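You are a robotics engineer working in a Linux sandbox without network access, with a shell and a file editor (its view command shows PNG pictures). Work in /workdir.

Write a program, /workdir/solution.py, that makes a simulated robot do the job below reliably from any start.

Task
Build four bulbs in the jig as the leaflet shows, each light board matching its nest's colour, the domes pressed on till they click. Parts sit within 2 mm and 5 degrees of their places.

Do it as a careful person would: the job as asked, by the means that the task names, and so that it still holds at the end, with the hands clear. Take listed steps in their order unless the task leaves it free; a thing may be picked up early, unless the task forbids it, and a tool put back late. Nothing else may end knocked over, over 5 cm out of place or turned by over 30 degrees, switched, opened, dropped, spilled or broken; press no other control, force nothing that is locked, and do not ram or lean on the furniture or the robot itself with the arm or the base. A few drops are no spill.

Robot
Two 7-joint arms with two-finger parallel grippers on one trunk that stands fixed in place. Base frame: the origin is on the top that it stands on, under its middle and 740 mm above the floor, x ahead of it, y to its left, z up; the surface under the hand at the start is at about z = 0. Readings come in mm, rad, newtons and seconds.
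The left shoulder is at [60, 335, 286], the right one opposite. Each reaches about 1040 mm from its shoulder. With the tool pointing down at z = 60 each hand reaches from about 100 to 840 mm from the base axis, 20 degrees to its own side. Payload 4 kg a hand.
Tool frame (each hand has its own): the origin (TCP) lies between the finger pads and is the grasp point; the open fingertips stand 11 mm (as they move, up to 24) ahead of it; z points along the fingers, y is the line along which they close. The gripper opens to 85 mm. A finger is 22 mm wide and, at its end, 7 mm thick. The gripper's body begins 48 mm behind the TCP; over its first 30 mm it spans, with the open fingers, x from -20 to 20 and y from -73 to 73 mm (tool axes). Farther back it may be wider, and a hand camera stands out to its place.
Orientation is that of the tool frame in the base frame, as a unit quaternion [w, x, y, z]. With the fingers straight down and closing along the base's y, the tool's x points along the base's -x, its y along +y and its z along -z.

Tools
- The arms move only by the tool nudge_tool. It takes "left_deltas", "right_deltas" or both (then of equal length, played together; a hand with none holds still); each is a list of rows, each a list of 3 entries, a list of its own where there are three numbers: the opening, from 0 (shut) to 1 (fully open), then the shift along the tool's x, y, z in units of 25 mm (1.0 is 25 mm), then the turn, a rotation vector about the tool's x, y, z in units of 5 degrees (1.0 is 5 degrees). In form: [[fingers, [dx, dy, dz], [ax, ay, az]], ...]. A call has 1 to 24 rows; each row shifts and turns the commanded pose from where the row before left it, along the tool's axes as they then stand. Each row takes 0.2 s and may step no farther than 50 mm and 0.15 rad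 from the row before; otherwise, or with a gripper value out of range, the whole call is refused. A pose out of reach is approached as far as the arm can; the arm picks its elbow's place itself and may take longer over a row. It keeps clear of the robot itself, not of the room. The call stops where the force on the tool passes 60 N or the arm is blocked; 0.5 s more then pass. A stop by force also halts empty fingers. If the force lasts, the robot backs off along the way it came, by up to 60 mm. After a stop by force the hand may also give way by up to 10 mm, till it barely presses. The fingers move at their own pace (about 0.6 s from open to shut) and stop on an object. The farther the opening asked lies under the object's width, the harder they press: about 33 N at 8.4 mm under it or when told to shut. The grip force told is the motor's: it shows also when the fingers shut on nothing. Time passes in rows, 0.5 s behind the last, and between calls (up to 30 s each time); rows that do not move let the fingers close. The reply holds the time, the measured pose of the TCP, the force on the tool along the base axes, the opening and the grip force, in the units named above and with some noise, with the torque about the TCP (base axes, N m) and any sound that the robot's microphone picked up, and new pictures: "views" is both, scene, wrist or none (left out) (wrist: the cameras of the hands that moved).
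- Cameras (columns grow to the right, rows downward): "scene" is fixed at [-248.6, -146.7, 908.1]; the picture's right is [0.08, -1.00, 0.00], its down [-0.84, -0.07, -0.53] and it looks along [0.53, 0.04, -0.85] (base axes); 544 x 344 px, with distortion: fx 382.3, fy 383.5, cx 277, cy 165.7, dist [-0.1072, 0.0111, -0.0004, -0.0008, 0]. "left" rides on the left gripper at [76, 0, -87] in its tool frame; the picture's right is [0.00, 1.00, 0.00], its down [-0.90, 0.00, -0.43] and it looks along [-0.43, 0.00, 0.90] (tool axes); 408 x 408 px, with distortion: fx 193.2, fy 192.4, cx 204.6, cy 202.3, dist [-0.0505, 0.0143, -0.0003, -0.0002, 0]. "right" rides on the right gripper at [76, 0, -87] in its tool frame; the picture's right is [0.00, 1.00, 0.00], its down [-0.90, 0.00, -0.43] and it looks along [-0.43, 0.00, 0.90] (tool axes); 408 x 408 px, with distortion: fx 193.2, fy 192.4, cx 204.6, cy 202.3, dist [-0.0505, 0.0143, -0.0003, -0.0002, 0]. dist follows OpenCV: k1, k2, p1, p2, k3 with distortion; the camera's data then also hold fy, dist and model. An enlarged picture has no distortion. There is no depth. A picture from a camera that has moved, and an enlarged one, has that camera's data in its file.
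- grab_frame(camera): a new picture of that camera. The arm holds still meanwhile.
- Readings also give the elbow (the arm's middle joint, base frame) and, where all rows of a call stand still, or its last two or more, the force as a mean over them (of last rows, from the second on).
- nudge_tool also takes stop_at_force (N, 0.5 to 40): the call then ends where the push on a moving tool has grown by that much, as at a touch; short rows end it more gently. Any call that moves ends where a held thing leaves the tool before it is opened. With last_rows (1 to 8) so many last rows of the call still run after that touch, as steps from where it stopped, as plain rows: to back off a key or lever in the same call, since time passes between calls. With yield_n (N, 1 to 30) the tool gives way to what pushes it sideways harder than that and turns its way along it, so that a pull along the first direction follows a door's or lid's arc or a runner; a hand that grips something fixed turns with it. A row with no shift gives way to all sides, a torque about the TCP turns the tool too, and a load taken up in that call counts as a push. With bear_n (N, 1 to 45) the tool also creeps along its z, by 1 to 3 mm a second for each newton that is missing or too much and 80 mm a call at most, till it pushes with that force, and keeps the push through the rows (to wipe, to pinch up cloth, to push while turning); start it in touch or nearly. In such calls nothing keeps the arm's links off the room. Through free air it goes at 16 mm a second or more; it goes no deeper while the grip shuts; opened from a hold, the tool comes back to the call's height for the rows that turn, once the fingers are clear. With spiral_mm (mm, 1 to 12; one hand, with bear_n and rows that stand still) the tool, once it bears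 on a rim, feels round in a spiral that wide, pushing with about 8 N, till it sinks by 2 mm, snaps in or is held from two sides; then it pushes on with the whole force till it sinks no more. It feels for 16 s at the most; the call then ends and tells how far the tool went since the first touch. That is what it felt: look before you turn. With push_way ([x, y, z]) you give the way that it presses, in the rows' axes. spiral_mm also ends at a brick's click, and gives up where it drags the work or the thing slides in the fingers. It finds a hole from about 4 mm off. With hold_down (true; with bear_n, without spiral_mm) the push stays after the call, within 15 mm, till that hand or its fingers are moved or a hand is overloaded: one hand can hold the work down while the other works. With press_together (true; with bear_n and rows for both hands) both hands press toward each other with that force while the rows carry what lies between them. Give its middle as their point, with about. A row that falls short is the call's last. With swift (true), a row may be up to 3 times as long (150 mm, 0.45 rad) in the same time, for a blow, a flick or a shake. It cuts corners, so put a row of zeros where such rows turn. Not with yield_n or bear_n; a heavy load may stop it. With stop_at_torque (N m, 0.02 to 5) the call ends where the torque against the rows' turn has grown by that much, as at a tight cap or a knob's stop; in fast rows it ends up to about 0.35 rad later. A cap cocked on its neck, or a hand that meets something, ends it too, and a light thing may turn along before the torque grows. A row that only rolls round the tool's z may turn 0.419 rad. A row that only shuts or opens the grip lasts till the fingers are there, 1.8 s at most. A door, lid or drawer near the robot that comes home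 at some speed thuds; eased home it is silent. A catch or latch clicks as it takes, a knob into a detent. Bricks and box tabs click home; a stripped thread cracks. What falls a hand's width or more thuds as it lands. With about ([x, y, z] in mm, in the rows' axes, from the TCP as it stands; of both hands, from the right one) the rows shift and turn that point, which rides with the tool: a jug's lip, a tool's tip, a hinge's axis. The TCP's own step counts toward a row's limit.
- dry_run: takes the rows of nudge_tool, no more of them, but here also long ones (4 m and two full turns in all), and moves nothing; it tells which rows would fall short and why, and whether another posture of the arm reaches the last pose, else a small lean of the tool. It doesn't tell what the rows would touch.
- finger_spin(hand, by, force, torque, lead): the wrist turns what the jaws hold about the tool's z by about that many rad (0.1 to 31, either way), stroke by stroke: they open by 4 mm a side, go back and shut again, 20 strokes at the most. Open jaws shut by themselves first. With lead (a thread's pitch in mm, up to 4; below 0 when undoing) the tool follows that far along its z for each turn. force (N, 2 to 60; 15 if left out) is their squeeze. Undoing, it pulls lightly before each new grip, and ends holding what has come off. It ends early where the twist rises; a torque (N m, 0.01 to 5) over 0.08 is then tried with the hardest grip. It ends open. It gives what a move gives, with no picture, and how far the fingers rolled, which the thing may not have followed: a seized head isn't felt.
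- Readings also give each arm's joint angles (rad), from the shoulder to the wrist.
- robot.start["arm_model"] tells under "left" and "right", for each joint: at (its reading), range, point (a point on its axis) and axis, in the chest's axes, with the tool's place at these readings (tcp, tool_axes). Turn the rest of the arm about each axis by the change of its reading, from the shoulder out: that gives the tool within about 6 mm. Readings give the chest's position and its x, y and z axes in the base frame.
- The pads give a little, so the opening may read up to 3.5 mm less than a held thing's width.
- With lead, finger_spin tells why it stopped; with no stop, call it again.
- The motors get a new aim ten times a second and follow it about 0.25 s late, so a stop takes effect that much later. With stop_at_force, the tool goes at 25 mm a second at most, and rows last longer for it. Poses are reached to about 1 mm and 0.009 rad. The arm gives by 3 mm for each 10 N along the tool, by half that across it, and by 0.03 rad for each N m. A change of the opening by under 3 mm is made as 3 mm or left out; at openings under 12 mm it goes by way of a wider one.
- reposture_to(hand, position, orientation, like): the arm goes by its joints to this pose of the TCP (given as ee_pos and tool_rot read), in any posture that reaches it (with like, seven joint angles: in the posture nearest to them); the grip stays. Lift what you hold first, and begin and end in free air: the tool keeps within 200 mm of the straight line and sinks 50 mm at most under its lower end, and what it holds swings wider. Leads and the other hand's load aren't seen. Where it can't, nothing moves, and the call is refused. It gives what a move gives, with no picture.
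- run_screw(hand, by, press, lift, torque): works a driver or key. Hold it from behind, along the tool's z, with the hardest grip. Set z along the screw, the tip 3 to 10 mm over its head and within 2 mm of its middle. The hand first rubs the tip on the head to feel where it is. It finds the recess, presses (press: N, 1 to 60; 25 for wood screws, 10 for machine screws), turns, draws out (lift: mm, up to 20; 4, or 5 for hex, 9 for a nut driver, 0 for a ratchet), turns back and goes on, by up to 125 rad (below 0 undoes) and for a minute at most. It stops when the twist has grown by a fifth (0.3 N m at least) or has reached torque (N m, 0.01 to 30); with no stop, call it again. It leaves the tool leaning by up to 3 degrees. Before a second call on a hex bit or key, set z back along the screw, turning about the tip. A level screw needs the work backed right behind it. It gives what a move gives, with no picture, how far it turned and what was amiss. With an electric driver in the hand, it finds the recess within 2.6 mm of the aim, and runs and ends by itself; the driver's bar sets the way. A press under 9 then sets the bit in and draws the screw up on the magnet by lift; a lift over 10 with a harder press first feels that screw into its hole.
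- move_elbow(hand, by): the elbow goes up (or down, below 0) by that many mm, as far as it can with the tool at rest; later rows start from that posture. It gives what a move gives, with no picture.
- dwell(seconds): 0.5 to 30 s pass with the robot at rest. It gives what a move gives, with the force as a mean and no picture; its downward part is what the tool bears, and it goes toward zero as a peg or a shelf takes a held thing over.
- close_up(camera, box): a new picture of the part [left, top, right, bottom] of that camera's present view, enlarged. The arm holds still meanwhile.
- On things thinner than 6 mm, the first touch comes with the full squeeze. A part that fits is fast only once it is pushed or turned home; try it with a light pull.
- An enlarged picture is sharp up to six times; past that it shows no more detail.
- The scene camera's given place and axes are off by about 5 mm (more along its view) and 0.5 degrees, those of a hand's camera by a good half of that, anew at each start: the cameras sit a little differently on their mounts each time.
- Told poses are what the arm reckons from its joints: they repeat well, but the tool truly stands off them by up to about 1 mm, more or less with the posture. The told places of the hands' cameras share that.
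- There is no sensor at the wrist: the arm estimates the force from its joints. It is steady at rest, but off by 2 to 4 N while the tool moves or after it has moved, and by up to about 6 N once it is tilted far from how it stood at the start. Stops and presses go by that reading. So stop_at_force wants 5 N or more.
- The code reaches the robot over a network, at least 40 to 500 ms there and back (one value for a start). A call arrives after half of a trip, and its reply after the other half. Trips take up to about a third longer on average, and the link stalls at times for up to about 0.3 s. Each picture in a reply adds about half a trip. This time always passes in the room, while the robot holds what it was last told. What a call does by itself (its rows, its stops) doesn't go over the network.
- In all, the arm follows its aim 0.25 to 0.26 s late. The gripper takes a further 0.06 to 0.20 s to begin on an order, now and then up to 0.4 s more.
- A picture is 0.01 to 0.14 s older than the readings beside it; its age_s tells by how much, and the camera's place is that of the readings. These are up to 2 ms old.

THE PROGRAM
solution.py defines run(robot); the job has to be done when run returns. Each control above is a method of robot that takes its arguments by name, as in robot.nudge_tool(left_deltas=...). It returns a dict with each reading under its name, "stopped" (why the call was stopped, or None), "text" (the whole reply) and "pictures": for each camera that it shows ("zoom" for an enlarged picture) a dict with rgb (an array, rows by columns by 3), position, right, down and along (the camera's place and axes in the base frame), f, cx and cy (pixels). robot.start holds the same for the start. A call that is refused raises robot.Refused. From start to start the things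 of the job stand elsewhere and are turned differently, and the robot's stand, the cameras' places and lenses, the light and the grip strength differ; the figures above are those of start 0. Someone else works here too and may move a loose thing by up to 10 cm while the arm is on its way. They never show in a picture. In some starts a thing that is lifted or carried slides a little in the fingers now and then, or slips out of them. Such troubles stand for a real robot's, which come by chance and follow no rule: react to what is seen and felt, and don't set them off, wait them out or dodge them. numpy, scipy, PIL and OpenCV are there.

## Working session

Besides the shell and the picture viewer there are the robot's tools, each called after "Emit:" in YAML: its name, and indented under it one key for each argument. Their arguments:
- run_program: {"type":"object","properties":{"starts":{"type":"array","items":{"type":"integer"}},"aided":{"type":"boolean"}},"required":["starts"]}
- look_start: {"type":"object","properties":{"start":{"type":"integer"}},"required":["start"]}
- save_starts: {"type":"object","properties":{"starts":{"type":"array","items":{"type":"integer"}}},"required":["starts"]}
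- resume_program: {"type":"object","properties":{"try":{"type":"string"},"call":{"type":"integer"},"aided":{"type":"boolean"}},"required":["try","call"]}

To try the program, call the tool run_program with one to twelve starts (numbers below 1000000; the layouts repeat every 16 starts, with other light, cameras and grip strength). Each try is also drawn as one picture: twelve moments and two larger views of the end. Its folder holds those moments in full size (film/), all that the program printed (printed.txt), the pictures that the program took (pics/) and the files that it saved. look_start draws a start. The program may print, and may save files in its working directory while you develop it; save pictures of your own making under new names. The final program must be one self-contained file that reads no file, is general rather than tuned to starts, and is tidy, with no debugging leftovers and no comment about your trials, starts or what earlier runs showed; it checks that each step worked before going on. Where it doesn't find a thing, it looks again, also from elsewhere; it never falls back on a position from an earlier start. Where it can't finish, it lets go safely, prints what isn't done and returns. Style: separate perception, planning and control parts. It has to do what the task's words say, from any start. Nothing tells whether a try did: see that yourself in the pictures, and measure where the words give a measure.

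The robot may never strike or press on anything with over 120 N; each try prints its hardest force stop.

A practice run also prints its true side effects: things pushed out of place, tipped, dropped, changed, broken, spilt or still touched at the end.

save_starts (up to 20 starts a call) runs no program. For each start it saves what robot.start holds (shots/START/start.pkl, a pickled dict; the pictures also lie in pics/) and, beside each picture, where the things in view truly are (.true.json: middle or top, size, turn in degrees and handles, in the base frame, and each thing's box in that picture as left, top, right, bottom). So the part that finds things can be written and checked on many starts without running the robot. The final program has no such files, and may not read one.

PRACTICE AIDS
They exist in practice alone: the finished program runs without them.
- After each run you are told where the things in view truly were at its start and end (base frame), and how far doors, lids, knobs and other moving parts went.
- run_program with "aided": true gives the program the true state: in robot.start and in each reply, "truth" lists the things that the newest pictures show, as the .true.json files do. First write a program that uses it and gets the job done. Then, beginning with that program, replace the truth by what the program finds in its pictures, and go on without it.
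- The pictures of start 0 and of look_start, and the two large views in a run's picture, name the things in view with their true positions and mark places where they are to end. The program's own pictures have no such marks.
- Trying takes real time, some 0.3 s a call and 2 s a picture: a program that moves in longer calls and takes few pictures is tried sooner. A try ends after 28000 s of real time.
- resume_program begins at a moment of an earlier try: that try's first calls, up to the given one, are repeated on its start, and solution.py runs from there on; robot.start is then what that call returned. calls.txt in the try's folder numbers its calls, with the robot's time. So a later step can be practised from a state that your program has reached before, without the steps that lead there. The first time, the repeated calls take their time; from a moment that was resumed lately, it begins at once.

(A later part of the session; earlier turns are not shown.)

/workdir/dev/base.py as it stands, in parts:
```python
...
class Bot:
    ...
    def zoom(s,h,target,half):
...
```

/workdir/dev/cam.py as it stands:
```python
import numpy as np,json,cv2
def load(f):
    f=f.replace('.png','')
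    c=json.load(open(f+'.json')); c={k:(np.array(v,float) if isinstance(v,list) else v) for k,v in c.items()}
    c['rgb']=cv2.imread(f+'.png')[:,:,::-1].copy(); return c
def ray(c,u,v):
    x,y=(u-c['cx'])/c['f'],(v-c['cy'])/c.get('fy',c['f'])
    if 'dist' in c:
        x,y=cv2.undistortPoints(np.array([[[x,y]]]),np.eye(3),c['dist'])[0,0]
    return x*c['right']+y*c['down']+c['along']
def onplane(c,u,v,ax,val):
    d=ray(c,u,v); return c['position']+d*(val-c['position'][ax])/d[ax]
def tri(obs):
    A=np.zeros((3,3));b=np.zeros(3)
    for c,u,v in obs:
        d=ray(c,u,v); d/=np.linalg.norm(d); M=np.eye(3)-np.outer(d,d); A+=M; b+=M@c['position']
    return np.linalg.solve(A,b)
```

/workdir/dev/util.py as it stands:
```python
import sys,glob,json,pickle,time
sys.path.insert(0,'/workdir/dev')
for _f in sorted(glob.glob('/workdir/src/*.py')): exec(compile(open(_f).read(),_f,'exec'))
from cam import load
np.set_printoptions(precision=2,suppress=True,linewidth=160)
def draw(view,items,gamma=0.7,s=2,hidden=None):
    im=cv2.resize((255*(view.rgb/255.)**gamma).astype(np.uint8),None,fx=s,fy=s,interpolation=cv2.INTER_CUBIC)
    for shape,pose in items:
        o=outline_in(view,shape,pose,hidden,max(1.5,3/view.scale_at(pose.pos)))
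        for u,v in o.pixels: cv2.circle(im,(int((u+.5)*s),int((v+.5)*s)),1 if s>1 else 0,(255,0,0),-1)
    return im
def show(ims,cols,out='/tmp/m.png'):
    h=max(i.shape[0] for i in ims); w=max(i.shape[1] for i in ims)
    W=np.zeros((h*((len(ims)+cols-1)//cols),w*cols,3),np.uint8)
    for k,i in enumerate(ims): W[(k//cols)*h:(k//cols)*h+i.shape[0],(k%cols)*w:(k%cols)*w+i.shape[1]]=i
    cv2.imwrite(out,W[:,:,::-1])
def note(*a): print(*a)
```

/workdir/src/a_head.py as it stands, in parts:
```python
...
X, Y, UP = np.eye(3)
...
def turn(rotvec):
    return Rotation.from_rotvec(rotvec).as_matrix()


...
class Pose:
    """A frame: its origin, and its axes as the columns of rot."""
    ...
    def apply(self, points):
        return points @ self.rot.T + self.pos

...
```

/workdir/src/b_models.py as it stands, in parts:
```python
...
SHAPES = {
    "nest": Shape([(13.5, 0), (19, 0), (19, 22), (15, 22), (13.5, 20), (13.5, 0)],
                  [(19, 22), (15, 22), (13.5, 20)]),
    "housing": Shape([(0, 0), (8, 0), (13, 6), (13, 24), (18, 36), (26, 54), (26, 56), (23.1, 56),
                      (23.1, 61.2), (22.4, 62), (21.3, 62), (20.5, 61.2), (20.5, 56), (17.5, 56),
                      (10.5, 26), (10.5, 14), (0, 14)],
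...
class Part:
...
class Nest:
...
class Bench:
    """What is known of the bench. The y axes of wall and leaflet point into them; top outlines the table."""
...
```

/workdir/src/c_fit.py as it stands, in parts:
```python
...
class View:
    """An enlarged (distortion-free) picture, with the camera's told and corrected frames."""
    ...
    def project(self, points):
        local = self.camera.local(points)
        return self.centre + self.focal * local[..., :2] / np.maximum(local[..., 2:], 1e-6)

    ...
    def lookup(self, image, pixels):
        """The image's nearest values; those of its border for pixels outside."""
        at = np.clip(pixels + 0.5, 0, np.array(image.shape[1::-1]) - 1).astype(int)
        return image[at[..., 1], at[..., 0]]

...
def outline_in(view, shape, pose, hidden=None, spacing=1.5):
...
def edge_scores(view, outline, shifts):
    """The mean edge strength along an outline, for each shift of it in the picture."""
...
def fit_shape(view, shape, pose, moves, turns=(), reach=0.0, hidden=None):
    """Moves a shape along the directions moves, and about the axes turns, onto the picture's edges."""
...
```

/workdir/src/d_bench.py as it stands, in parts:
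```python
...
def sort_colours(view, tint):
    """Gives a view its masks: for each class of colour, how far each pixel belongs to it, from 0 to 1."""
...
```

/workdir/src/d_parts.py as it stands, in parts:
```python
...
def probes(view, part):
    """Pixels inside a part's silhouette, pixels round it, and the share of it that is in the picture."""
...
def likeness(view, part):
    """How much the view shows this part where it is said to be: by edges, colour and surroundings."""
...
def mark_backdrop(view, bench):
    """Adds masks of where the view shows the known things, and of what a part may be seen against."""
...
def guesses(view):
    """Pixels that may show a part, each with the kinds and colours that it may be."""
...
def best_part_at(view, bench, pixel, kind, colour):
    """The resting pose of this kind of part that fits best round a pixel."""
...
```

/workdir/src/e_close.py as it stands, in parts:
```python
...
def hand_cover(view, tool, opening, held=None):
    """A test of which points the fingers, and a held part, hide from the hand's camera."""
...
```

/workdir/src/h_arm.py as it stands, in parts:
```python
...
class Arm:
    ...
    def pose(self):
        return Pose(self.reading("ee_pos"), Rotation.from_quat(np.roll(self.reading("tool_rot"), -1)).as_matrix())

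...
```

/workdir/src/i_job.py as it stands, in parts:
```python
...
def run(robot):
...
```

View /tmp/m.png

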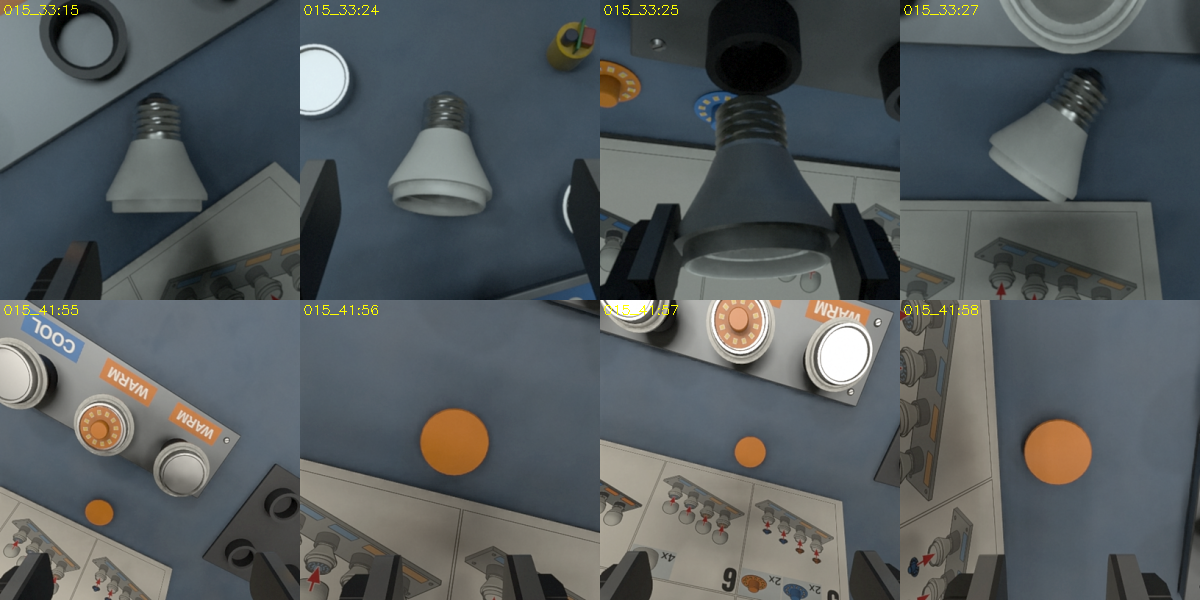

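```bash
cd /workdir && cat > dev/rp.py <<'E'
exec(open('/workdir/dev/util.py').read())
def recs(run):
    d=glob.glob(f'/workdir/runs/{run.split("_")[0]}_start{run.split("_")[1]}')[0]; out=[]
    fs=sorted(glob.glob(d+'/pics/*zoom.png'))
    with open(d+'/views.pkl','rb') as f:
        while True:
            try: r=pickle.load(f)
            except EOFError: break
            if r['n']<=len(fs): r['file']=fs[r['n']-1]; out.append(r)
    log=open(d+'/log.txt').read().split('\n')
    for r in out:
        i=[k for k,l in enumerate(log) if l.endswith(f'  pic {r["n"]}')][0]; r['next']=log[i+1]; r['prev']=log[i-1]
    return out
def P_(p): return p and Pose(*p)
def Pt(p): return p and Part(p[0],P_(p[1]),p[2],p[3])
def scene(r):
    v=View(load(r['file']),P_(r['correction'])); tool=P_(r['tool']); v.cover=hand_cover(v,tool,r['width'])
    if r['tint'] is not None: sort_colours(v,r['tint'])
    b=Bench([(60,335),(60,-335)],top=r['top'],**{n:P_(p) for n,p in r['fixed'].items()})
    b.parts=[Pt(p) for p in r['parts']]; b.nests=[Nest(P_(p),c,{h[0]:Pt(h) for h in hs}) for p,c,hs in r['nests']]
    return v,b,tool,Pt(r['load'])
E
cat > /tmp/t.py <<'E'
exec(open('/workdir/dev/rp.py').read())
R=recs('015_33'); ims=[]
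for n in (15,27,24):
    v,b,tool,ld=scene(R[n-1])
    mark_backdrop(v,b)
    p=min(b.parts,key=lambda p:np.linalg.norm(v.project(p.middle)-204))
    print(n,'known',p.middle,'guesses',[(px,s[0][0]) for px,s in guesses(v)])
    for px,s in guesses(v):
        if s[0][0]=='housing':
            q=best_part_at(v,b,px,'housing',None)
            if q: print('  ',px,q.middle,round(np.degrees(q.tilt)),round(q.score,2))
    best=max((fit_shape(v,SHAPES['housing'],Pose(p.middle+turn(a*UP)@(p.pose.pos-p.middle),turn(a*UP)@p.pose.rot),(X,Y),[UP],reach=16,hidden=v.cover) for a in np.arange(-1,1.1,.1)),key=lambda f:f.support)
    g=fit_shape(v,SHAPES['housing'],best.pose,(X,Y,UP),best.pose.rot.T[:2],hidden=v.cover)
    q=Part('housing',best.pose); print(q.middle,best.support,likeness(v,q),'free',Part('housing',g.pose).middle,np.degrees(Part('housing',g.pose).tilt),g.support)
    inner,outer,shown=probes(v,q); o=outline_in(v,SHAPES['housing'],q.pose,v.cover,2.)
    print('   paint',v.lookup(v.masks['light'],inner).mean(),'bare',v.lookup(v.masks['bare'],inner).mean(),'ground',v.lookup(v.masks['ground'],outer).mean(),'edges',edge_scores(v,o,np.zeros((1,2))))
    ims.append(draw(v,[(SHAPES['housing'],best.pose)],hidden=v.cover)[150:700,130:680])
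v,b,tool,ld=scene(R[24]); h=tool@ld.pose
f=fit_shape(v,SHAPES['housing'],h,(X,Y,UP),reach=8,hidden=v.cover); g=fit_shape(v,SHAPES['housing'],f.pose,(X,Y,UP),(X,Y),hidden=v.cover)
print(f.support,g.support,tool.rot.T@(g.pose.apply(55*UP)-h.apply(55*UP)),np.degrees(g.pose.axis))
ims.append(cv2.resize(draw(v,[(SHAPES['housing'],g.pose)],hidden=v.cover),(550,550)))
show(ims,2)
E
python3 /tmp/t.py
```

```text
15 known [427.19 -68.92  19.74] guesses [(array([213, 240]), 'housing'), (array([215, 165]), 'housing'), (array([188, 336]), 'board')]
   [213 240] [443.94 -70.57  19.74] 73 0.26
   [215 165] [422.91 -65.08  19.74] 73 0.19
[426.48 -67.92  19.74] 0.5297157622739018 0.5293503403663635 free [426.41 -67.74  19.13] 74.01879530793775 0.7803617571059431
   paint 0.82871944 bare 0.11934811 ground 0.91734385 edges [0.6]
27 known [439.8  -59.65  19.74] guesses [(array([196, 205]), 'housing'), (array([248, 126]), 'housing')]
   [196 205] [446.55 -68.61  19.74] 73 0.21
   [248 126] [423.73 -68.14  19.74] 73 0.15
[426.82 -68.02  19.74] 0.6872586872586872 0.48352986574172974 free [426.85 -67.89  18.97] 73.81193156812144 0.6414342629482072
   paint 0.7721117 bare 0.14080507 ground 0.9597656 edges [0.56]
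24 known [ 360.45 -279.89   20.46] guesses [(array([191, 239]), 'housing'), (array([ 33, 106]), 'housing'), (array([197, 170]), 'housing'), (array([355,  75]), 'driver'), (array([391,  56]), 'driver')]
   [191 239] [ 360.76 -283.37   19.74] 73 0.3
   [197 170] [ 362.77 -282.41   19.74] 73 0.26
[ 361.98 -283.98   20.46] 0.45585585585585586 0.40255501866340637 free [ 361.95 -284.01   20.25] 72.899602071255 0.45207956600361665
   paint 0.7948336 bare 0.07889921 ground 1.0 edges [0.44]
0.31843575418994413 0.4748603351955307 [-1.23  0.96 -4.52] [-2.74  0.57 57.23]
```

View /tmp/m.png

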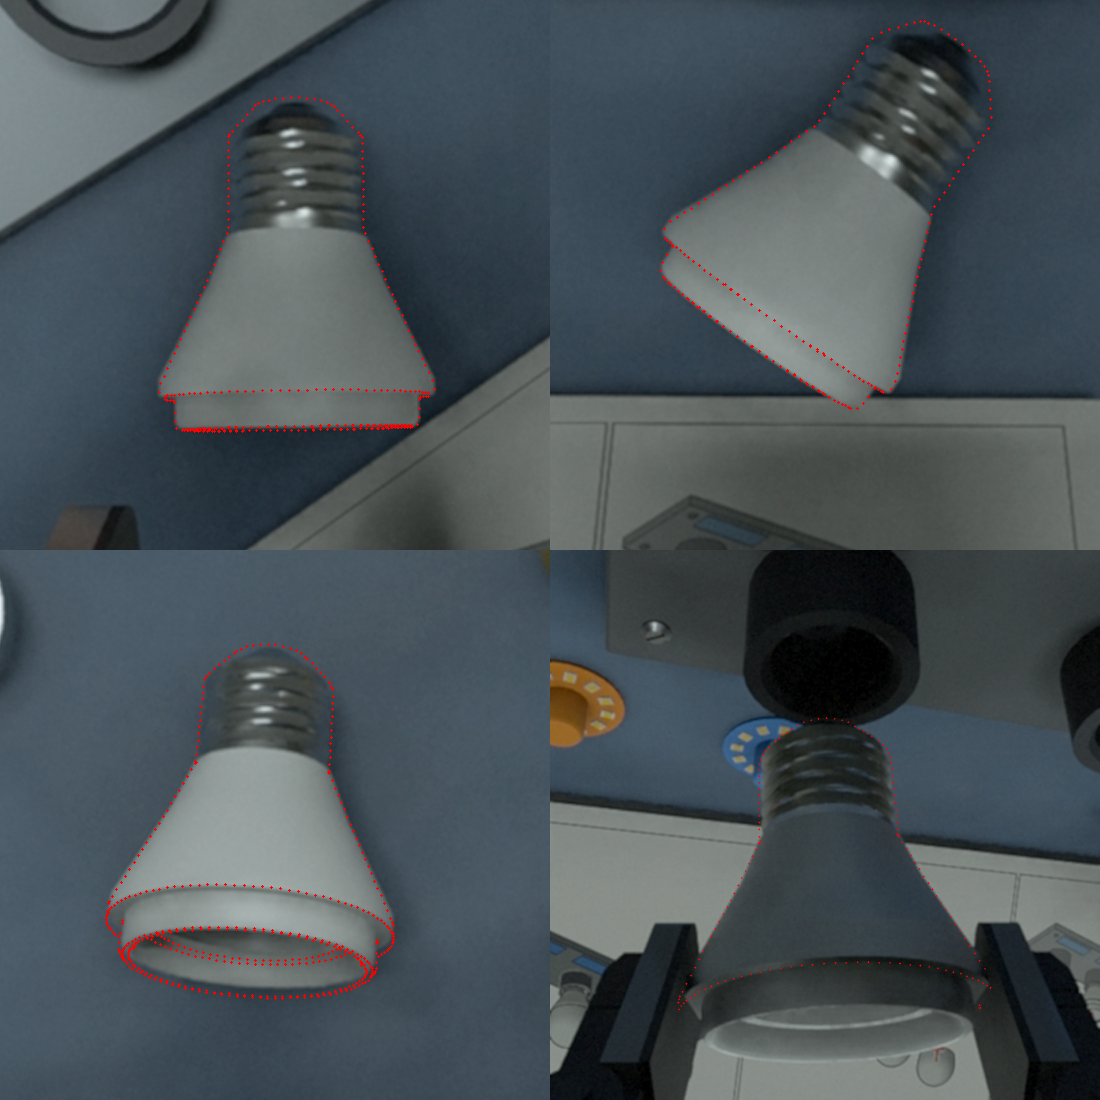

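```bash
cd /workdir && cat > dev/stats.py <<'E'
import sys,glob,re,numpy as np,collections
rows=collections.defaultdict(list)
num=lambda s:[float(x) for x in re.findall(r'-?\d+\.\d*',s)]
for d in sorted(sum([glob.glob(f'/workdir/runs/{a}*') for a in sys.argv[1:]],[])):
    kind=None
    for l in open(d+'/log.txt'):
        w=l.split()
        if len(w)>2 and w[1] in('housing','driver','sink','board','dome') and w[0].isdigit(): kind=w[1]
        if len(w)>2 and w[1]=='pic': pic=w[2]
        if len(w)>2 and w[1] in('held','placed','seat','grasped','press'):
            v=num(l); rows[kind,w[1]].append(v); odd=False
            if w[1]=='held': odd=np.hypot(v[0]+.7,v[1])>1.6 or v[4]<0.4
            if w[1]=='placed': odd=np.hypot(v[0],v[1])>1.9+(kind=='driver') or v[5]<(0.25 if kind=='driver' else .38)
            if w[1]=='seat': odd=np.hypot(v[0],v[1])>1.6 or v[3]<.28
            if odd: print(d[14:],pic,kind,l.strip()[:130])
        if len(w)>2 and w[1]=='down' and 'True' in l and kind!='dome': print(d[14:],pic,kind,l.strip())
np.set_printoptions(precision=2,suppress=True,linewidth=200)
for k,v in sorted(rows.items()):
    if k[1] in('held','placed') or k[1]=='press':
        n=min(map(len,v)); v=np.array([x[:n] for x in v]); sel={'held':[0,1,4,5,7,8,9],'placed':[5,8,9,10,11],'press':[0,1,2,3]}[k[1]]
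        print(k,len(v),np.median(v,0)[sel],v.std(0)[sel])
E
python3 dev/stats.py 014 015
```

```text
Traceback (most recent call last):
  File "/workdir/dev/stats.py", line 15, in <module>
    if odd: print(d[14:],pic,kind,l.strip()[:130])
                         ^^^
NameError: name 'pic' is not defined
```

```bash
cd /workdir; ls; wc -l src/*; cat dev/build.sh; ls dev runs
```

```text
__pycache__
dev
pics
runs
shots
solution.py
src
start0
  107 src/a_head.py
  235 src/b_models.py
  163 src/c_fit.py
  161 src/d_bench.py
  154 src/d_parts.py
  105 src/e_close.py
  168 src/f_kin.py
  286 src/g_plan.py
  138 src/h_arm.py
  255 src/i_job.py
 1772 total
#!/bin/bash
# usage: build.sh [extra files]  -> solution.py
cd /workdir; cat src/*.py "$@" | python3 -c "import sys; sys.stdout.write(sys.stdin.read().rstrip()+'\n')" > solution.py; python3 -m py_compile solution.py && wc -l solution.py
dev:
base.py
build.sh
cam.py
crops.py
data.py
k2.py
kin.py
mont.py
pm.py
rect.py
rp.py
stats.py
t1.py
t2.py
t_bench.py
t_parts.py
t_plan.py
t_why.py
truth.py
util.py
x_phys.py
x_press.py
x_survey.py
z_dev.py

runs:
002_start0
003_start0
004_start0
005_start13
005_start3
005_start6
006_start0
007_start3
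007_start6
008_start16
008_start17
008_start18
008_start20
008_start21
008_start23
008_start24
008_start25
009_start26
009_start27
009_start28
009_start29
009_start30
009_start31
010_start0
011_start0
012_start0
013_start0
014_start34
015_start32
015_start33
015_start35
015_start36
015_start37
015_start38
015_start40
015_start41
015_start43
015_start45
015_start46
015_start47
```

```bash
cd /workdir; cat src/a_head.py src/b_models.py src/c_fit.py
```

```text
"""Builds four bulbs in the jig, step by step as the leaflet shows.

The file has five parts: models of the things, perception, planning, control and the job itself.
Lengths are in mm, angles in rad, forces in N; places are in the base frame unless said otherwise.
"""
import itertools
from dataclasses import dataclass, field

import cv2
import numpy as np
from scipy.optimize import least_squares
from scipy.sparse.csgraph import dijkstra
from scipy.spatial.transform import Rotation

# ======================================================================================
# Geometry
# ======================================================================================

X, Y, UP = np.eye(3)
TOOL_DOWN = np.diag([-1.0, 1.0, -1.0])


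class Setback(Exception):
    """A step didn't work; the job goes on with another try."""


class Lost(Setback):
    """A part isn't where it was thought to be."""

    def __init__(self, part, message):
        super().__init__(message)
        self.part = part


def unit(v):
    return v / np.maximum(np.linalg.norm(v, axis=-1, keepdims=True), 1e-12)


def wrap(angle):
    return (angle + np.pi) % (2 * np.pi) - np.pi


def turn(rotvec):
    return Rotation.from_rotvec(rotvec).as_matrix()


def heading(angle):
    return np.array([np.cos(angle), np.sin(angle), 0.0])


def angle_between(a, b):
    return float(np.arccos(np.clip(unit(a) @ unit(b), -1, 1)))


def turn_onto(a, b):
    """The smallest rotation that takes direction a to direction b."""
    return turn(unit(np.cross(a, b) + 1e-12 * X) * angle_between(a, b))


def tool_axes(yaw, pitch=0.0):
    """Tool axes for a hand whose camera looks toward the heading yaw; pitch lifts the fingertips that way."""
    return turn(yaw * UP) @ TOOL_DOWN @ turn(-pitch * Y)


def flat_distance(a, b):
    return float(np.linalg.norm((a - b)[:2]))


@dataclass
class Pose:
    """A frame: its origin, and its axes as the columns of rot."""
    pos: np.ndarray
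    rot: np.ndarray

    def __matmul__(self, other):
        return Pose(self.apply(other.pos), self.rot @ other.rot)

    def apply(self, points):
        return points @ self.rot.T + self.pos

    def local(self, points):
        return (points - self.pos) @ self.rot

    def inverse(self):
        return Pose(-self.pos @ self.rot, self.rot.T)

    def shifted(self, by):
        return Pose(self.pos + by, self.rot)

    @property
    def axis(self):
        return self.rot[:, 2]


def differ(a, b, distance, angle):
    """Whether two poses are farther apart, or more turned, than this."""
    return np.linalg.norm(a.pos - b.pos) > distance or Rotation.from_matrix(a.rot.T @ b.rot).magnitude() > angle


def standing(x, y, z=0.0, angle=0.0):
    return Pose(np.array([x, y, z], float), turn(angle * UP))


def grid(*axes):
    return np.stack(np.meshgrid(*axes), -1).reshape(-1, len(axes)).astype(float)


# ======================================================================================
# Models of the things
# ======================================================================================

class Shape:
    """A round body, given by the (radius, height) outline of its half section, anticlockwise."""
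    CELL = 0.25

    def __init__(self, outline, creases=()):
        self.outline = np.array(outline, float)
        self.creases = np.array(creases, float).reshape(-1, 2)
        self.radius, self.height = self.outline.max(0)
        mirrored = self.outline * [-1, 1]
        width = int((self.radius + 2) / self.CELL)
        solid = np.zeros((int((self.height + 4) / self.CELL), 2 * width), np.uint8)
        for half in (self.outline, mirrored):
            cv2.fillPoly(solid, [np.round((half + [0, 2]) / self.CELL + [width, 0]).astype(np.int32)], 1)
        self.solid = cv2.erode(solid, np.ones((3, 3), np.uint8))[:, width:].astype(bool)

    def contains(self, points):
        row = np.round((points[..., 2] + 2) / self.CELL).astype(int).clip(0, self.solid.shape[0] - 1)
        col = np.round(np.hypot(points[..., 0], points[..., 1]) / self.CELL).astype(int)
        return self.solid[row, col.clip(0, self.solid.shape[1] - 1)]

    def edges(self, eye, spacing):
        """Points and directions of the creases and outlines that are seen from eye (own frame)."""
        points, directions = [], []
        side = np.diff(self.outline, axis=0)
        length = np.linalg.norm(side, axis=1)
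        normal = side[:, ::-1] * [1, -1] / length[:, None]
        level = (normal * (self.outline[:-1] - [0, eye[2]])).sum(1)
        away, bearing = np.hypot(eye[0], eye[1]) + 1e-9, np.arctan2(eye[1], eye[0])

        def add_ring(radius, height, between=None):
            phi = np.linspace(-np.pi, np.pi, max(8, int(2 * np.pi * radius / spacing)), endpoint=False)
            if between:
                facing = [normal[k, 0] * away * np.cos(phi) > level[k] for k in between]
                phi = phi[facing[0] != facing[1]]
            c, s = np.cos(phi + bearing), np.sin(phi + bearing)
            points.append(np.stack([radius * c, radius * s, height + 0 * c], 1))
            directions.append(np.stack([-s, c, 0 * c], 1))

        for radius, height in self.creases:
            add_ring(radius, height)
        for k in range(1, len(side)):
            if not (np.abs(self.creases - self.outline[k]).sum(1) < 0.1).any():
                add_ring(*self.outline[k], between=(k - 1, k))
        for k in np.flatnonzero((normal[:, 0] > 0.05) & (np.abs(level) < np.abs(normal[:, 0]) * away)):
            count = max(1, int(length[k] / spacing))
            along = self.outline[k] + side[k] * (np.arange(count)[:, None] + 0.5) / count
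            for sign in (-1, 1):
                out = heading(bearing + sign * np.arccos(level[k] / (normal[k, 0] * away)))
                points.append(along[:, :1] * out + along[:, 1:] * UP)
                directions.append(np.tile(unit(side[k, 0] * out + side[k, 1] * UP), (count, 1)))
        points, directions = np.vstack(points), np.vstack(directions)
        sight = unit(eye - points)
        hidden = self.contains(points[:, None] + sight[:, None] * np.arange(0.8, 70, 0.8)[:, None]).any(1)
        keep = ~hidden & (np.abs((sight * directions).sum(1)) < 0.97)
        return points[keep], directions[keep]


def dome_outline():
    arc = np.radians(np.arange(0, 91, 7.5))
    return [(0, 0), (26.3, 0), (27.1, 6), (27.5, 12)] + list(zip(27.5 * np.cos(arc), 17 + 27.5 * np.sin(arc)))


SHAPES = {
    "nest": Shape([(13.5, 0), (19, 0), (19, 22), (15, 22), (13.5, 20), (13.5, 0)],
                  [(19, 22), (15, 22), (13.5, 20)]),
    "housing": Shape([(0, 0), (8, 0), (13, 6), (13, 24), (18, 36), (26, 54), (26, 56), (23.1, 56),
                      (23.1, 61.2), (22.4, 62), (21.3, 62), (20.5, 61.2), (20.5, 56), (17.5, 56),
                      (10.5, 26), (10.5, 14), (0, 14)],
                     [(26, 56), (22.4, 62), (21.3, 62), (20.5, 56), (17.5, 56)]),
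    "driver": Shape([(0, 0), (9, 0), (10, 1), (10, 29.3), (8, 30), (8, 39), (0, 39)], [(10, 29.3)]),
    "sink": Shape([(0, 0), (20, 0), (20, 14), (18.5, 14), (17.5, 12.6), (17.5, 11), (0, 11)],
                  [(20, 14), (18.5, 14), (17.5, 11)]),
    "board": Shape([(0, 0), (17, 0), (17, 1.6), (7, 1.6), (7, 12.6), (6.3, 13.4), (0, 13.4)],
                   [(17, 1.6), (6.3, 13.4), (7, 1.6)]),
    "dome": Shape(dome_outline()),
}

RESTING_TILTS = {"housing": (0, 73, 180), "driver": (0, 90), "sink": (0,), "board": (0,), "dome": (0, 180)}

NEST_FLOOR, NEST_PITCH = 10.0, 80.0
JIG_PLATE, LABEL_OFFSET = ((-170, -52), (170, 32)), -38.0
TRAY_PLATE, TRAY_FLOOR, TRAY_TOP = ((-74, -74), (74, 74)), 6.0, 24.0
LEAFLET_WIDTH, LEAFLET_TOP, LEAFLET_DEPTH = 420.0, (149.0, 257.0), 175.0
FINGER_HALF_WIDTH, FULL_OPENING = 11.0, 85.0


def fingertip_reach(opening):
    """How far the fingertips stand ahead of the TCP."""
    return 24.0 - 57.0 + np.sqrt(57.0 ** 2 - (opening / 2 - 5.8) ** 2)


def rim_points(kind, count):
    """Points on the rims that span a part, in its own frame."""
    outline = SHAPES[kind].outline
    rims = outline[cv2.convexHull(outline.astype(np.float32), returnPoints=False)[:, 0]]
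    return np.array([r * heading(a) + z * UP for r, z in rims for a in np.arange(count) * 2 * np.pi / count])


def resting_poses(kind):
    """The ways in which a part can lie on a level top, with its middle over the origin."""
    poses = []
    for tilt in np.radians(RESTING_TILTS[kind]):
        for yaw in np.arange(16) * np.pi / 8 if np.sin(tilt) > 0.1 else [0.0]:
            rot = turn(yaw * UP) @ turn(tilt * Y)
            pos = -rot[:, 2] * SHAPES[kind].height / 2
            pos[2] = -(rim_points(kind, 16) @ rot[2]).min()
            poses.append(Pose(pos, rot))
    return poses


def to_box(points, low, high):
    beyond = np.maximum(np.array(low) - points, points - np.array(high))
    return np.linalg.norm(np.maximum(beyond, 0), axis=-1) + np.minimum(beyond.max(-1), 0)


def to_cylinder(points, radius, bottom, top):
    section = np.stack([np.hypot(points[..., 0], points[..., 1]), points[..., 2]], -1)
    return to_box(section, (-radius, bottom), (radius, top))


def to_rod(points, start, end, radius):
    start, along = np.array(start, float), np.subtract(end, start)
    share = np.clip((points - start) @ along / (along @ along), 0, 1)
    return np.linalg.norm(points - start - share[..., None] * along, axis=-1) - radius


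def to_trunk(points):
    """Distance to the robot's trunk: a foot, a bracket, a leaning mast and its head."""
    return np.minimum.reduce([
        to_cylinder(points, 52, -50, 47), to_cylinder(points, 42, 0, 90),
        to_box(points, (-116, -29, 82), (80, 29, 110)),
        to_rod(points, (0, 0, 107), (-112, 0, 830), 21), to_rod(points, (-108, -40, 840), (-108, 40, 840), 80)])


def to_leaflet(points):
    back, top = LEAFLET_TOP
    front = points[..., 1:] @ unit(np.array([-top, back]))
    bounds = to_box(points, (-LEAFLET_WIDTH / 2, -5, -50), (LEAFLET_WIDTH / 2, LEAFLET_DEPTH, top + 5))
    return np.maximum(front, bounds)


def to_tray(points):
    (left, near), (right, far) = TRAY_PLATE
    return np.minimum(to_box(points, (left, near, -50), (right, far, TRAY_FLOOR)),
                      to_cylinder(np.abs(points) - [40, 40, 0], 19.5, -50, TRAY_TOP))


def to_jig(points):
    (left, near), (right, far) = JIG_PLATE
    folded = points.copy()
    folded[..., 0] = np.abs(np.abs(points[..., 0]) - NEST_PITCH) - NEST_PITCH / 2
    return np.minimum(to_box(points, (left, near, -50), (right, far, NEST_FLOOR)),
                      to_cylinder(folded, 19, 0, NEST_FLOOR + SHAPES["nest"].height))


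@dataclass(eq=False)
class Part:
    kind: str
    pose: Pose
    colour: str = None
    score: float = 0.0

    @property
    def middle(self):
        return self.pose.apply(SHAPES[self.kind].height / 2 * UP)

    @property
    def tilt(self):
        return angle_between(self.pose.axis, UP)

    @property
    def lying(self):
        return np.sin(self.tilt) > 0.1

    def distance(self, points):
        local, shape = self.pose.local(points), SHAPES[self.kind]
        if self.kind == "housing":
            return np.minimum.reduce([to_cylinder(local, 26, 44, 62), to_cylinder(local, 21.5, 30, 44),
                                      to_cylinder(local, 15.5, 0, 30)])
        if self.kind == "dome":
            return np.maximum(to_rod(local, (0, 0, 0), (0, 0, 17), 27.5), -local[..., 2])
        if self.kind == "board":
            return np.minimum(to_cylinder(local, 17, 0, 2), to_cylinder(local, 7, 0, shape.height))
        return to_cylinder(local, shape.radius, 0, shape.height + (self.kind == "driver"))


@dataclass(eq=False)
class Nest:
    pose: Pose
    colour: str
    holds: dict = field(default_factory=dict)


@dataclass
class Bench:
    """What is known of the bench. The y axes of wall and leaflet point into them; top outlines the table."""
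    columns: list
    leaflet: Pose = None
    wall: Pose = None
    jig: Pose = None
    tray: Pose = None
    top: np.ndarray = field(default_factory=lambda: np.zeros((0, 2), np.float32))
    nests: list = field(default_factory=list)
    parts: list = field(default_factory=list)

    @property
    def built(self):
        return [part for nest in self.nests for part in nest.holds.values()]

    def to_tall(self, points):
        """Distance to the trunk, the arms' columns, the leaflet and the wall."""
        distances = [to_trunk(points)] + [to_cylinder(points - [x, y, 0], 52, -50, 290) for x, y in self.columns]
        if self.leaflet:
            distances += [to_leaflet(self.leaflet.local(points)), -self.wall.local(points)[..., 1]]
        return np.minimum.reduce(distances)

    def to_jig(self, points):
        return to_jig(self.jig.local(points)) if self.jig else np.full(points.shape[:-1], np.inf)

    def to_tray(self, points):
        return to_tray(self.tray.local(points)) if self.tray else np.full(points.shape[:-1], np.inf)

    def from_edge(self, points):
        """How far points lie inside the table's outline."""
        return np.array([cv2.pointPolygonTest(self.top, (float(x), float(y)), True) for x, y, _ in points])

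    def floor_at(self, point):
        """The height of the level top under a point."""
        return TRAY_FLOOR if self.to_tray(point * [1, 1, 0] - 20 * UP) < -8 else 0.0


# ======================================================================================
# Perception: pictures, and fitting a shape to their edges
# ======================================================================================

class View:
    """An enlarged (distortion-free) picture, with the camera's told and corrected frames."""
    DIRECTIONS = 12

    def __init__(self, picture, correction=None):
        self.rgb = np.asarray(picture["rgb"])
        self.focal = float(picture["f"])
        self.centre = np.array([picture["cx"], picture["cy"]], float)
        self.told = camera_frame(picture)
        self.camera = self.told @ correction if correction else self.told
        self.cover, self.brightness, self.masks = None, None, {}
        self.log = cv2.GaussianBlur(np.log(self.rgb.astype(np.float32) + 12), (0, 0), 0.9)
        gx, gy = (cv2.Sobel(self.log, cv2.CV_32F, *d, scale=1 / 8) for d in ((1, 0), (0, 1)))
        self.tensor = np.stack([(gx * gx).mean(2), (gx * gy).mean(2), (gy * gy).mean(2)], 2)
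        self.grain = max(0.012, 3 * float(np.sqrt(np.median(self.tensor[..., 0] + self.tensor[..., 2]))))
        angles = np.arange(self.DIRECTIONS) * np.pi / self.DIRECTIONS
        ridges = [cv2.morphologyEx(self.contrast(self.tensor, np.cos(a), np.sin(a)), cv2.MORPH_TOPHAT, np.ones((9, 9)))
                  for a in angles]
        self.maps = np.stack([ridge / (cv2.dilate(ridge, np.ones((3, 3))) + self.grain) for ridge in ridges])
        self.maps[:, [0, -1]] = self.maps[:, :, [0, -1]] = 0

    @staticmethod
    def contrast(tensor, nx, ny):
        """The contrast of an edge with the normal (nx, ny)."""
        across = tensor[..., 0] * nx * nx + 2 * tensor[..., 1] * nx * ny + tensor[..., 2] * ny * ny
        along = tensor[..., 0] + tensor[..., 2] - across
        return np.maximum(np.sqrt(np.maximum(across, 0)) - np.sqrt(np.maximum(along, 0)), 0).astype(np.float32)

    def strength(self, contrast):
        """How plain an edge of this contrast is, from 0 to 1."""
        return contrast / (contrast + self.grain)

    def project(self, points):
        local = self.camera.local(points)
        return self.centre + self.focal * local[..., :2] / np.maximum(local[..., 2:], 1e-6)

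    def ray(self, pixels):
        plane = (np.asarray(pixels, float) - self.centre) / self.focal
        return np.concatenate([plane, np.ones_like(plane[..., :1])], -1) @ self.camera.rot.T

    def on_level(self, pixels, height):
        ray = self.ray(pixels)
        return self.camera.pos + ray * (height - self.camera.pos[2]) / np.minimum(ray[..., 2:], -1e-6)

    def inside(self, pixels, margin=2):
        return ((pixels >= margin) & (pixels < np.array(self.rgb.shape[1::-1]) - 1 - margin)).all(-1)

    def sample(self, image, pixels):
        grid = np.atleast_2d(pixels.astype(np.float32)).reshape(-1, pixels.shape[-2], 2)
        values = cv2.remap(image, grid, None, cv2.INTER_LINEAR, borderMode=cv2.BORDER_REPLICATE)
        return values.reshape(pixels.shape[:-1] + image.shape[2:])

    def lookup(self, image, pixels):
        """The image's nearest values; those of its border for pixels outside."""
        at = np.clip(pixels + 0.5, 0, np.array(image.shape[1::-1]) - 1).astype(int)
        return image[at[..., 1], at[..., 0]]

    def scale_at(self, point):
        """Pixels per mm."""
        return self.focal / self.camera.local(point)[2]


def camera_frame(picture):
    axes = np.array([picture[k] for k in ("right", "down", "along")], float).T
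    return Pose(np.array(picture["position"], float), Rotation.from_matrix(axes).as_matrix())


@dataclass
class Outline:
    """Where a shape's edges should lie in a view."""
    points: np.ndarray
    pixels: np.ndarray
    normals: np.ndarray


@dataclass
class Fit:
    """A shape's pose, the share of its edges that were found, and those edges."""
    pose: Pose
    support: float
    found: Outline = None


def outline_in(view, shape, pose, hidden=None, spacing=1.5):
    points, directions = shape.edges(pose.local(view.camera.pos), spacing)
    points, directions = pose.apply(points), directions @ pose.rot.T
    pixels = view.project(points)
    tangent = unit(view.project(points + 0.1 * directions) - pixels)
    keep = view.inside(pixels)
    if hidden:
        keep &= ~hidden(points)
    return Outline(points[keep], pixels[keep], tangent[keep, ::-1] * [1, -1])


def edge_scores(view, outline, shifts):
    """The mean edge strength along an outline, for each shift of it in the picture."""
    direction = np.arctan2(outline.normals[:, 1], outline.normals[:, 0])
    bins = np.round(direction * view.DIRECTIONS / np.pi).astype(int) % view.DIRECTIONS
    at = np.round(outline.pixels + shifts[:, None]).astype(int)
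    rows, cols = at[..., 1].clip(0, view.rgb.shape[0] - 1), at[..., 0].clip(0, view.rgb.shape[1] - 1)
    return view.maps[bins, rows, cols].mean(1)


def slide_to_edges(view, shape, pose, moves, reach, hidden):
    """Searches up to reach mm around pose for the shift that lays the outline on most edges."""
    middle = pose.apply(0.7 * shape.height * UP)
    scale = view.scale_at(middle)
    outline = outline_in(view, shape, pose, hidden, spacing=max(3.0, 2 / scale))
    if len(outline.points) < 8:
        return pose, 0.0
    steps = np.arange(-reach * scale, reach * scale + 0.01, 1.5 if scale > 2 else 1.0)
    shifts = grid(steps, steps)
    scores = edge_scores(view, outline, shifts)
    slope = (view.project(middle + moves) - view.project(middle)).T
    return pose.shifted(np.linalg.pinv(slope) @ shifts[scores.argmax()] @ moves), float(scores.max())


def nearest_edges(view, outline, reach):
    """For each outline point: the offset along its normal to the best edge near by, and its strength."""
    steps = np.arange(-reach - 0.5, reach + 0.51, 0.5)
    tensor = view.sample(view.tensor, outline.pixels[:, None] + steps[:, None] * outline.normals[:, None])
    profile = view.strength(view.contrast(tensor, outline.normals[:, :1], outline.normals[:, 1:]))
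    profile = cv2.GaussianBlur(profile, (5, 1), 1.0, borderType=cv2.BORDER_REPLICATE)
    before, here, after = profile[:, :-2], profile[:, 1:-1], profile[:, 2:]
    peaks = np.where((here >= before) & (here > after), here, 0)
    best = (peaks * np.exp(-(steps[1:-1] / reach) ** 2)).argmax(1)
    a, b, c = (v[np.arange(len(best)), best] for v in (before, here, after))
    fraction = np.clip(0.5 * (a - c) / np.minimum(a - 2 * b + c, -1e-6), -0.5, 0.5)
    return steps[1:-1][best] + 0.5 * fraction, peaks[np.arange(len(best)), best]


def fit_shape(view, shape, pose, moves, turns=(), reach=0.0, hidden=None):
    """Moves a shape along the directions moves, and about the axes turns, onto the picture's edges."""
    moves, turns = np.array(moves, float), np.array(turns, float).reshape(-1, 3)
    if reach:
        pose, _ = slide_to_edges(view, shape, pose, moves, reach, hidden)
    scale = view.scale_at(pose.pos)
    for window in (4.0, 4.0, 3.0, 2.5, 2.0, 2.0):
        outline = outline_in(view, shape, pose, hidden, spacing=max(1.2, 1.5 / scale))
        if len(outline.points) < 12:
            return Fit(pose, 0.0)
        offset, strength = nearest_edges(view, outline, max(1.5, window * min(1.0, scale / 4)))
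        pivot = outline.points.mean(0)
        motions = [m + 0 * outline.points for m in moves]
        motions += [np.cross(t, outline.points - pivot) / shape.radius for t in turns]
        slope = np.stack([((view.project(outline.points + 0.1 * m) - outline.pixels) * outline.normals).sum(1)
                          for m in motions], 1) / 0.1
        step = np.zeros(len(motions))
        for _ in range(4):
            weight = strength ** 2 / (1 + ((offset - slope @ step) / (0.3 * window)) ** 2)
            step = np.linalg.solve((slope.T * weight) @ slope + 0.02 * scale ** 2 * np.eye(len(step)),
                                   (slope.T * weight) @ offset)
        rot = turn(step[len(moves):] @ turns / shape.radius)
        pose = Pose(pivot + rot @ (pose.pos - pivot) + step[:len(moves)] @ moves, rot @ pose.rot)
    good = (strength > 0.3) & (np.abs(offset - slope @ step) < max(0.8, 0.25 * scale))
    found = outline.pixels + offset[:, None] * outline.normals
    return Fit(pose, float(good.mean()), Outline(outline.points[good], found[good], outline.normals[good]))
```

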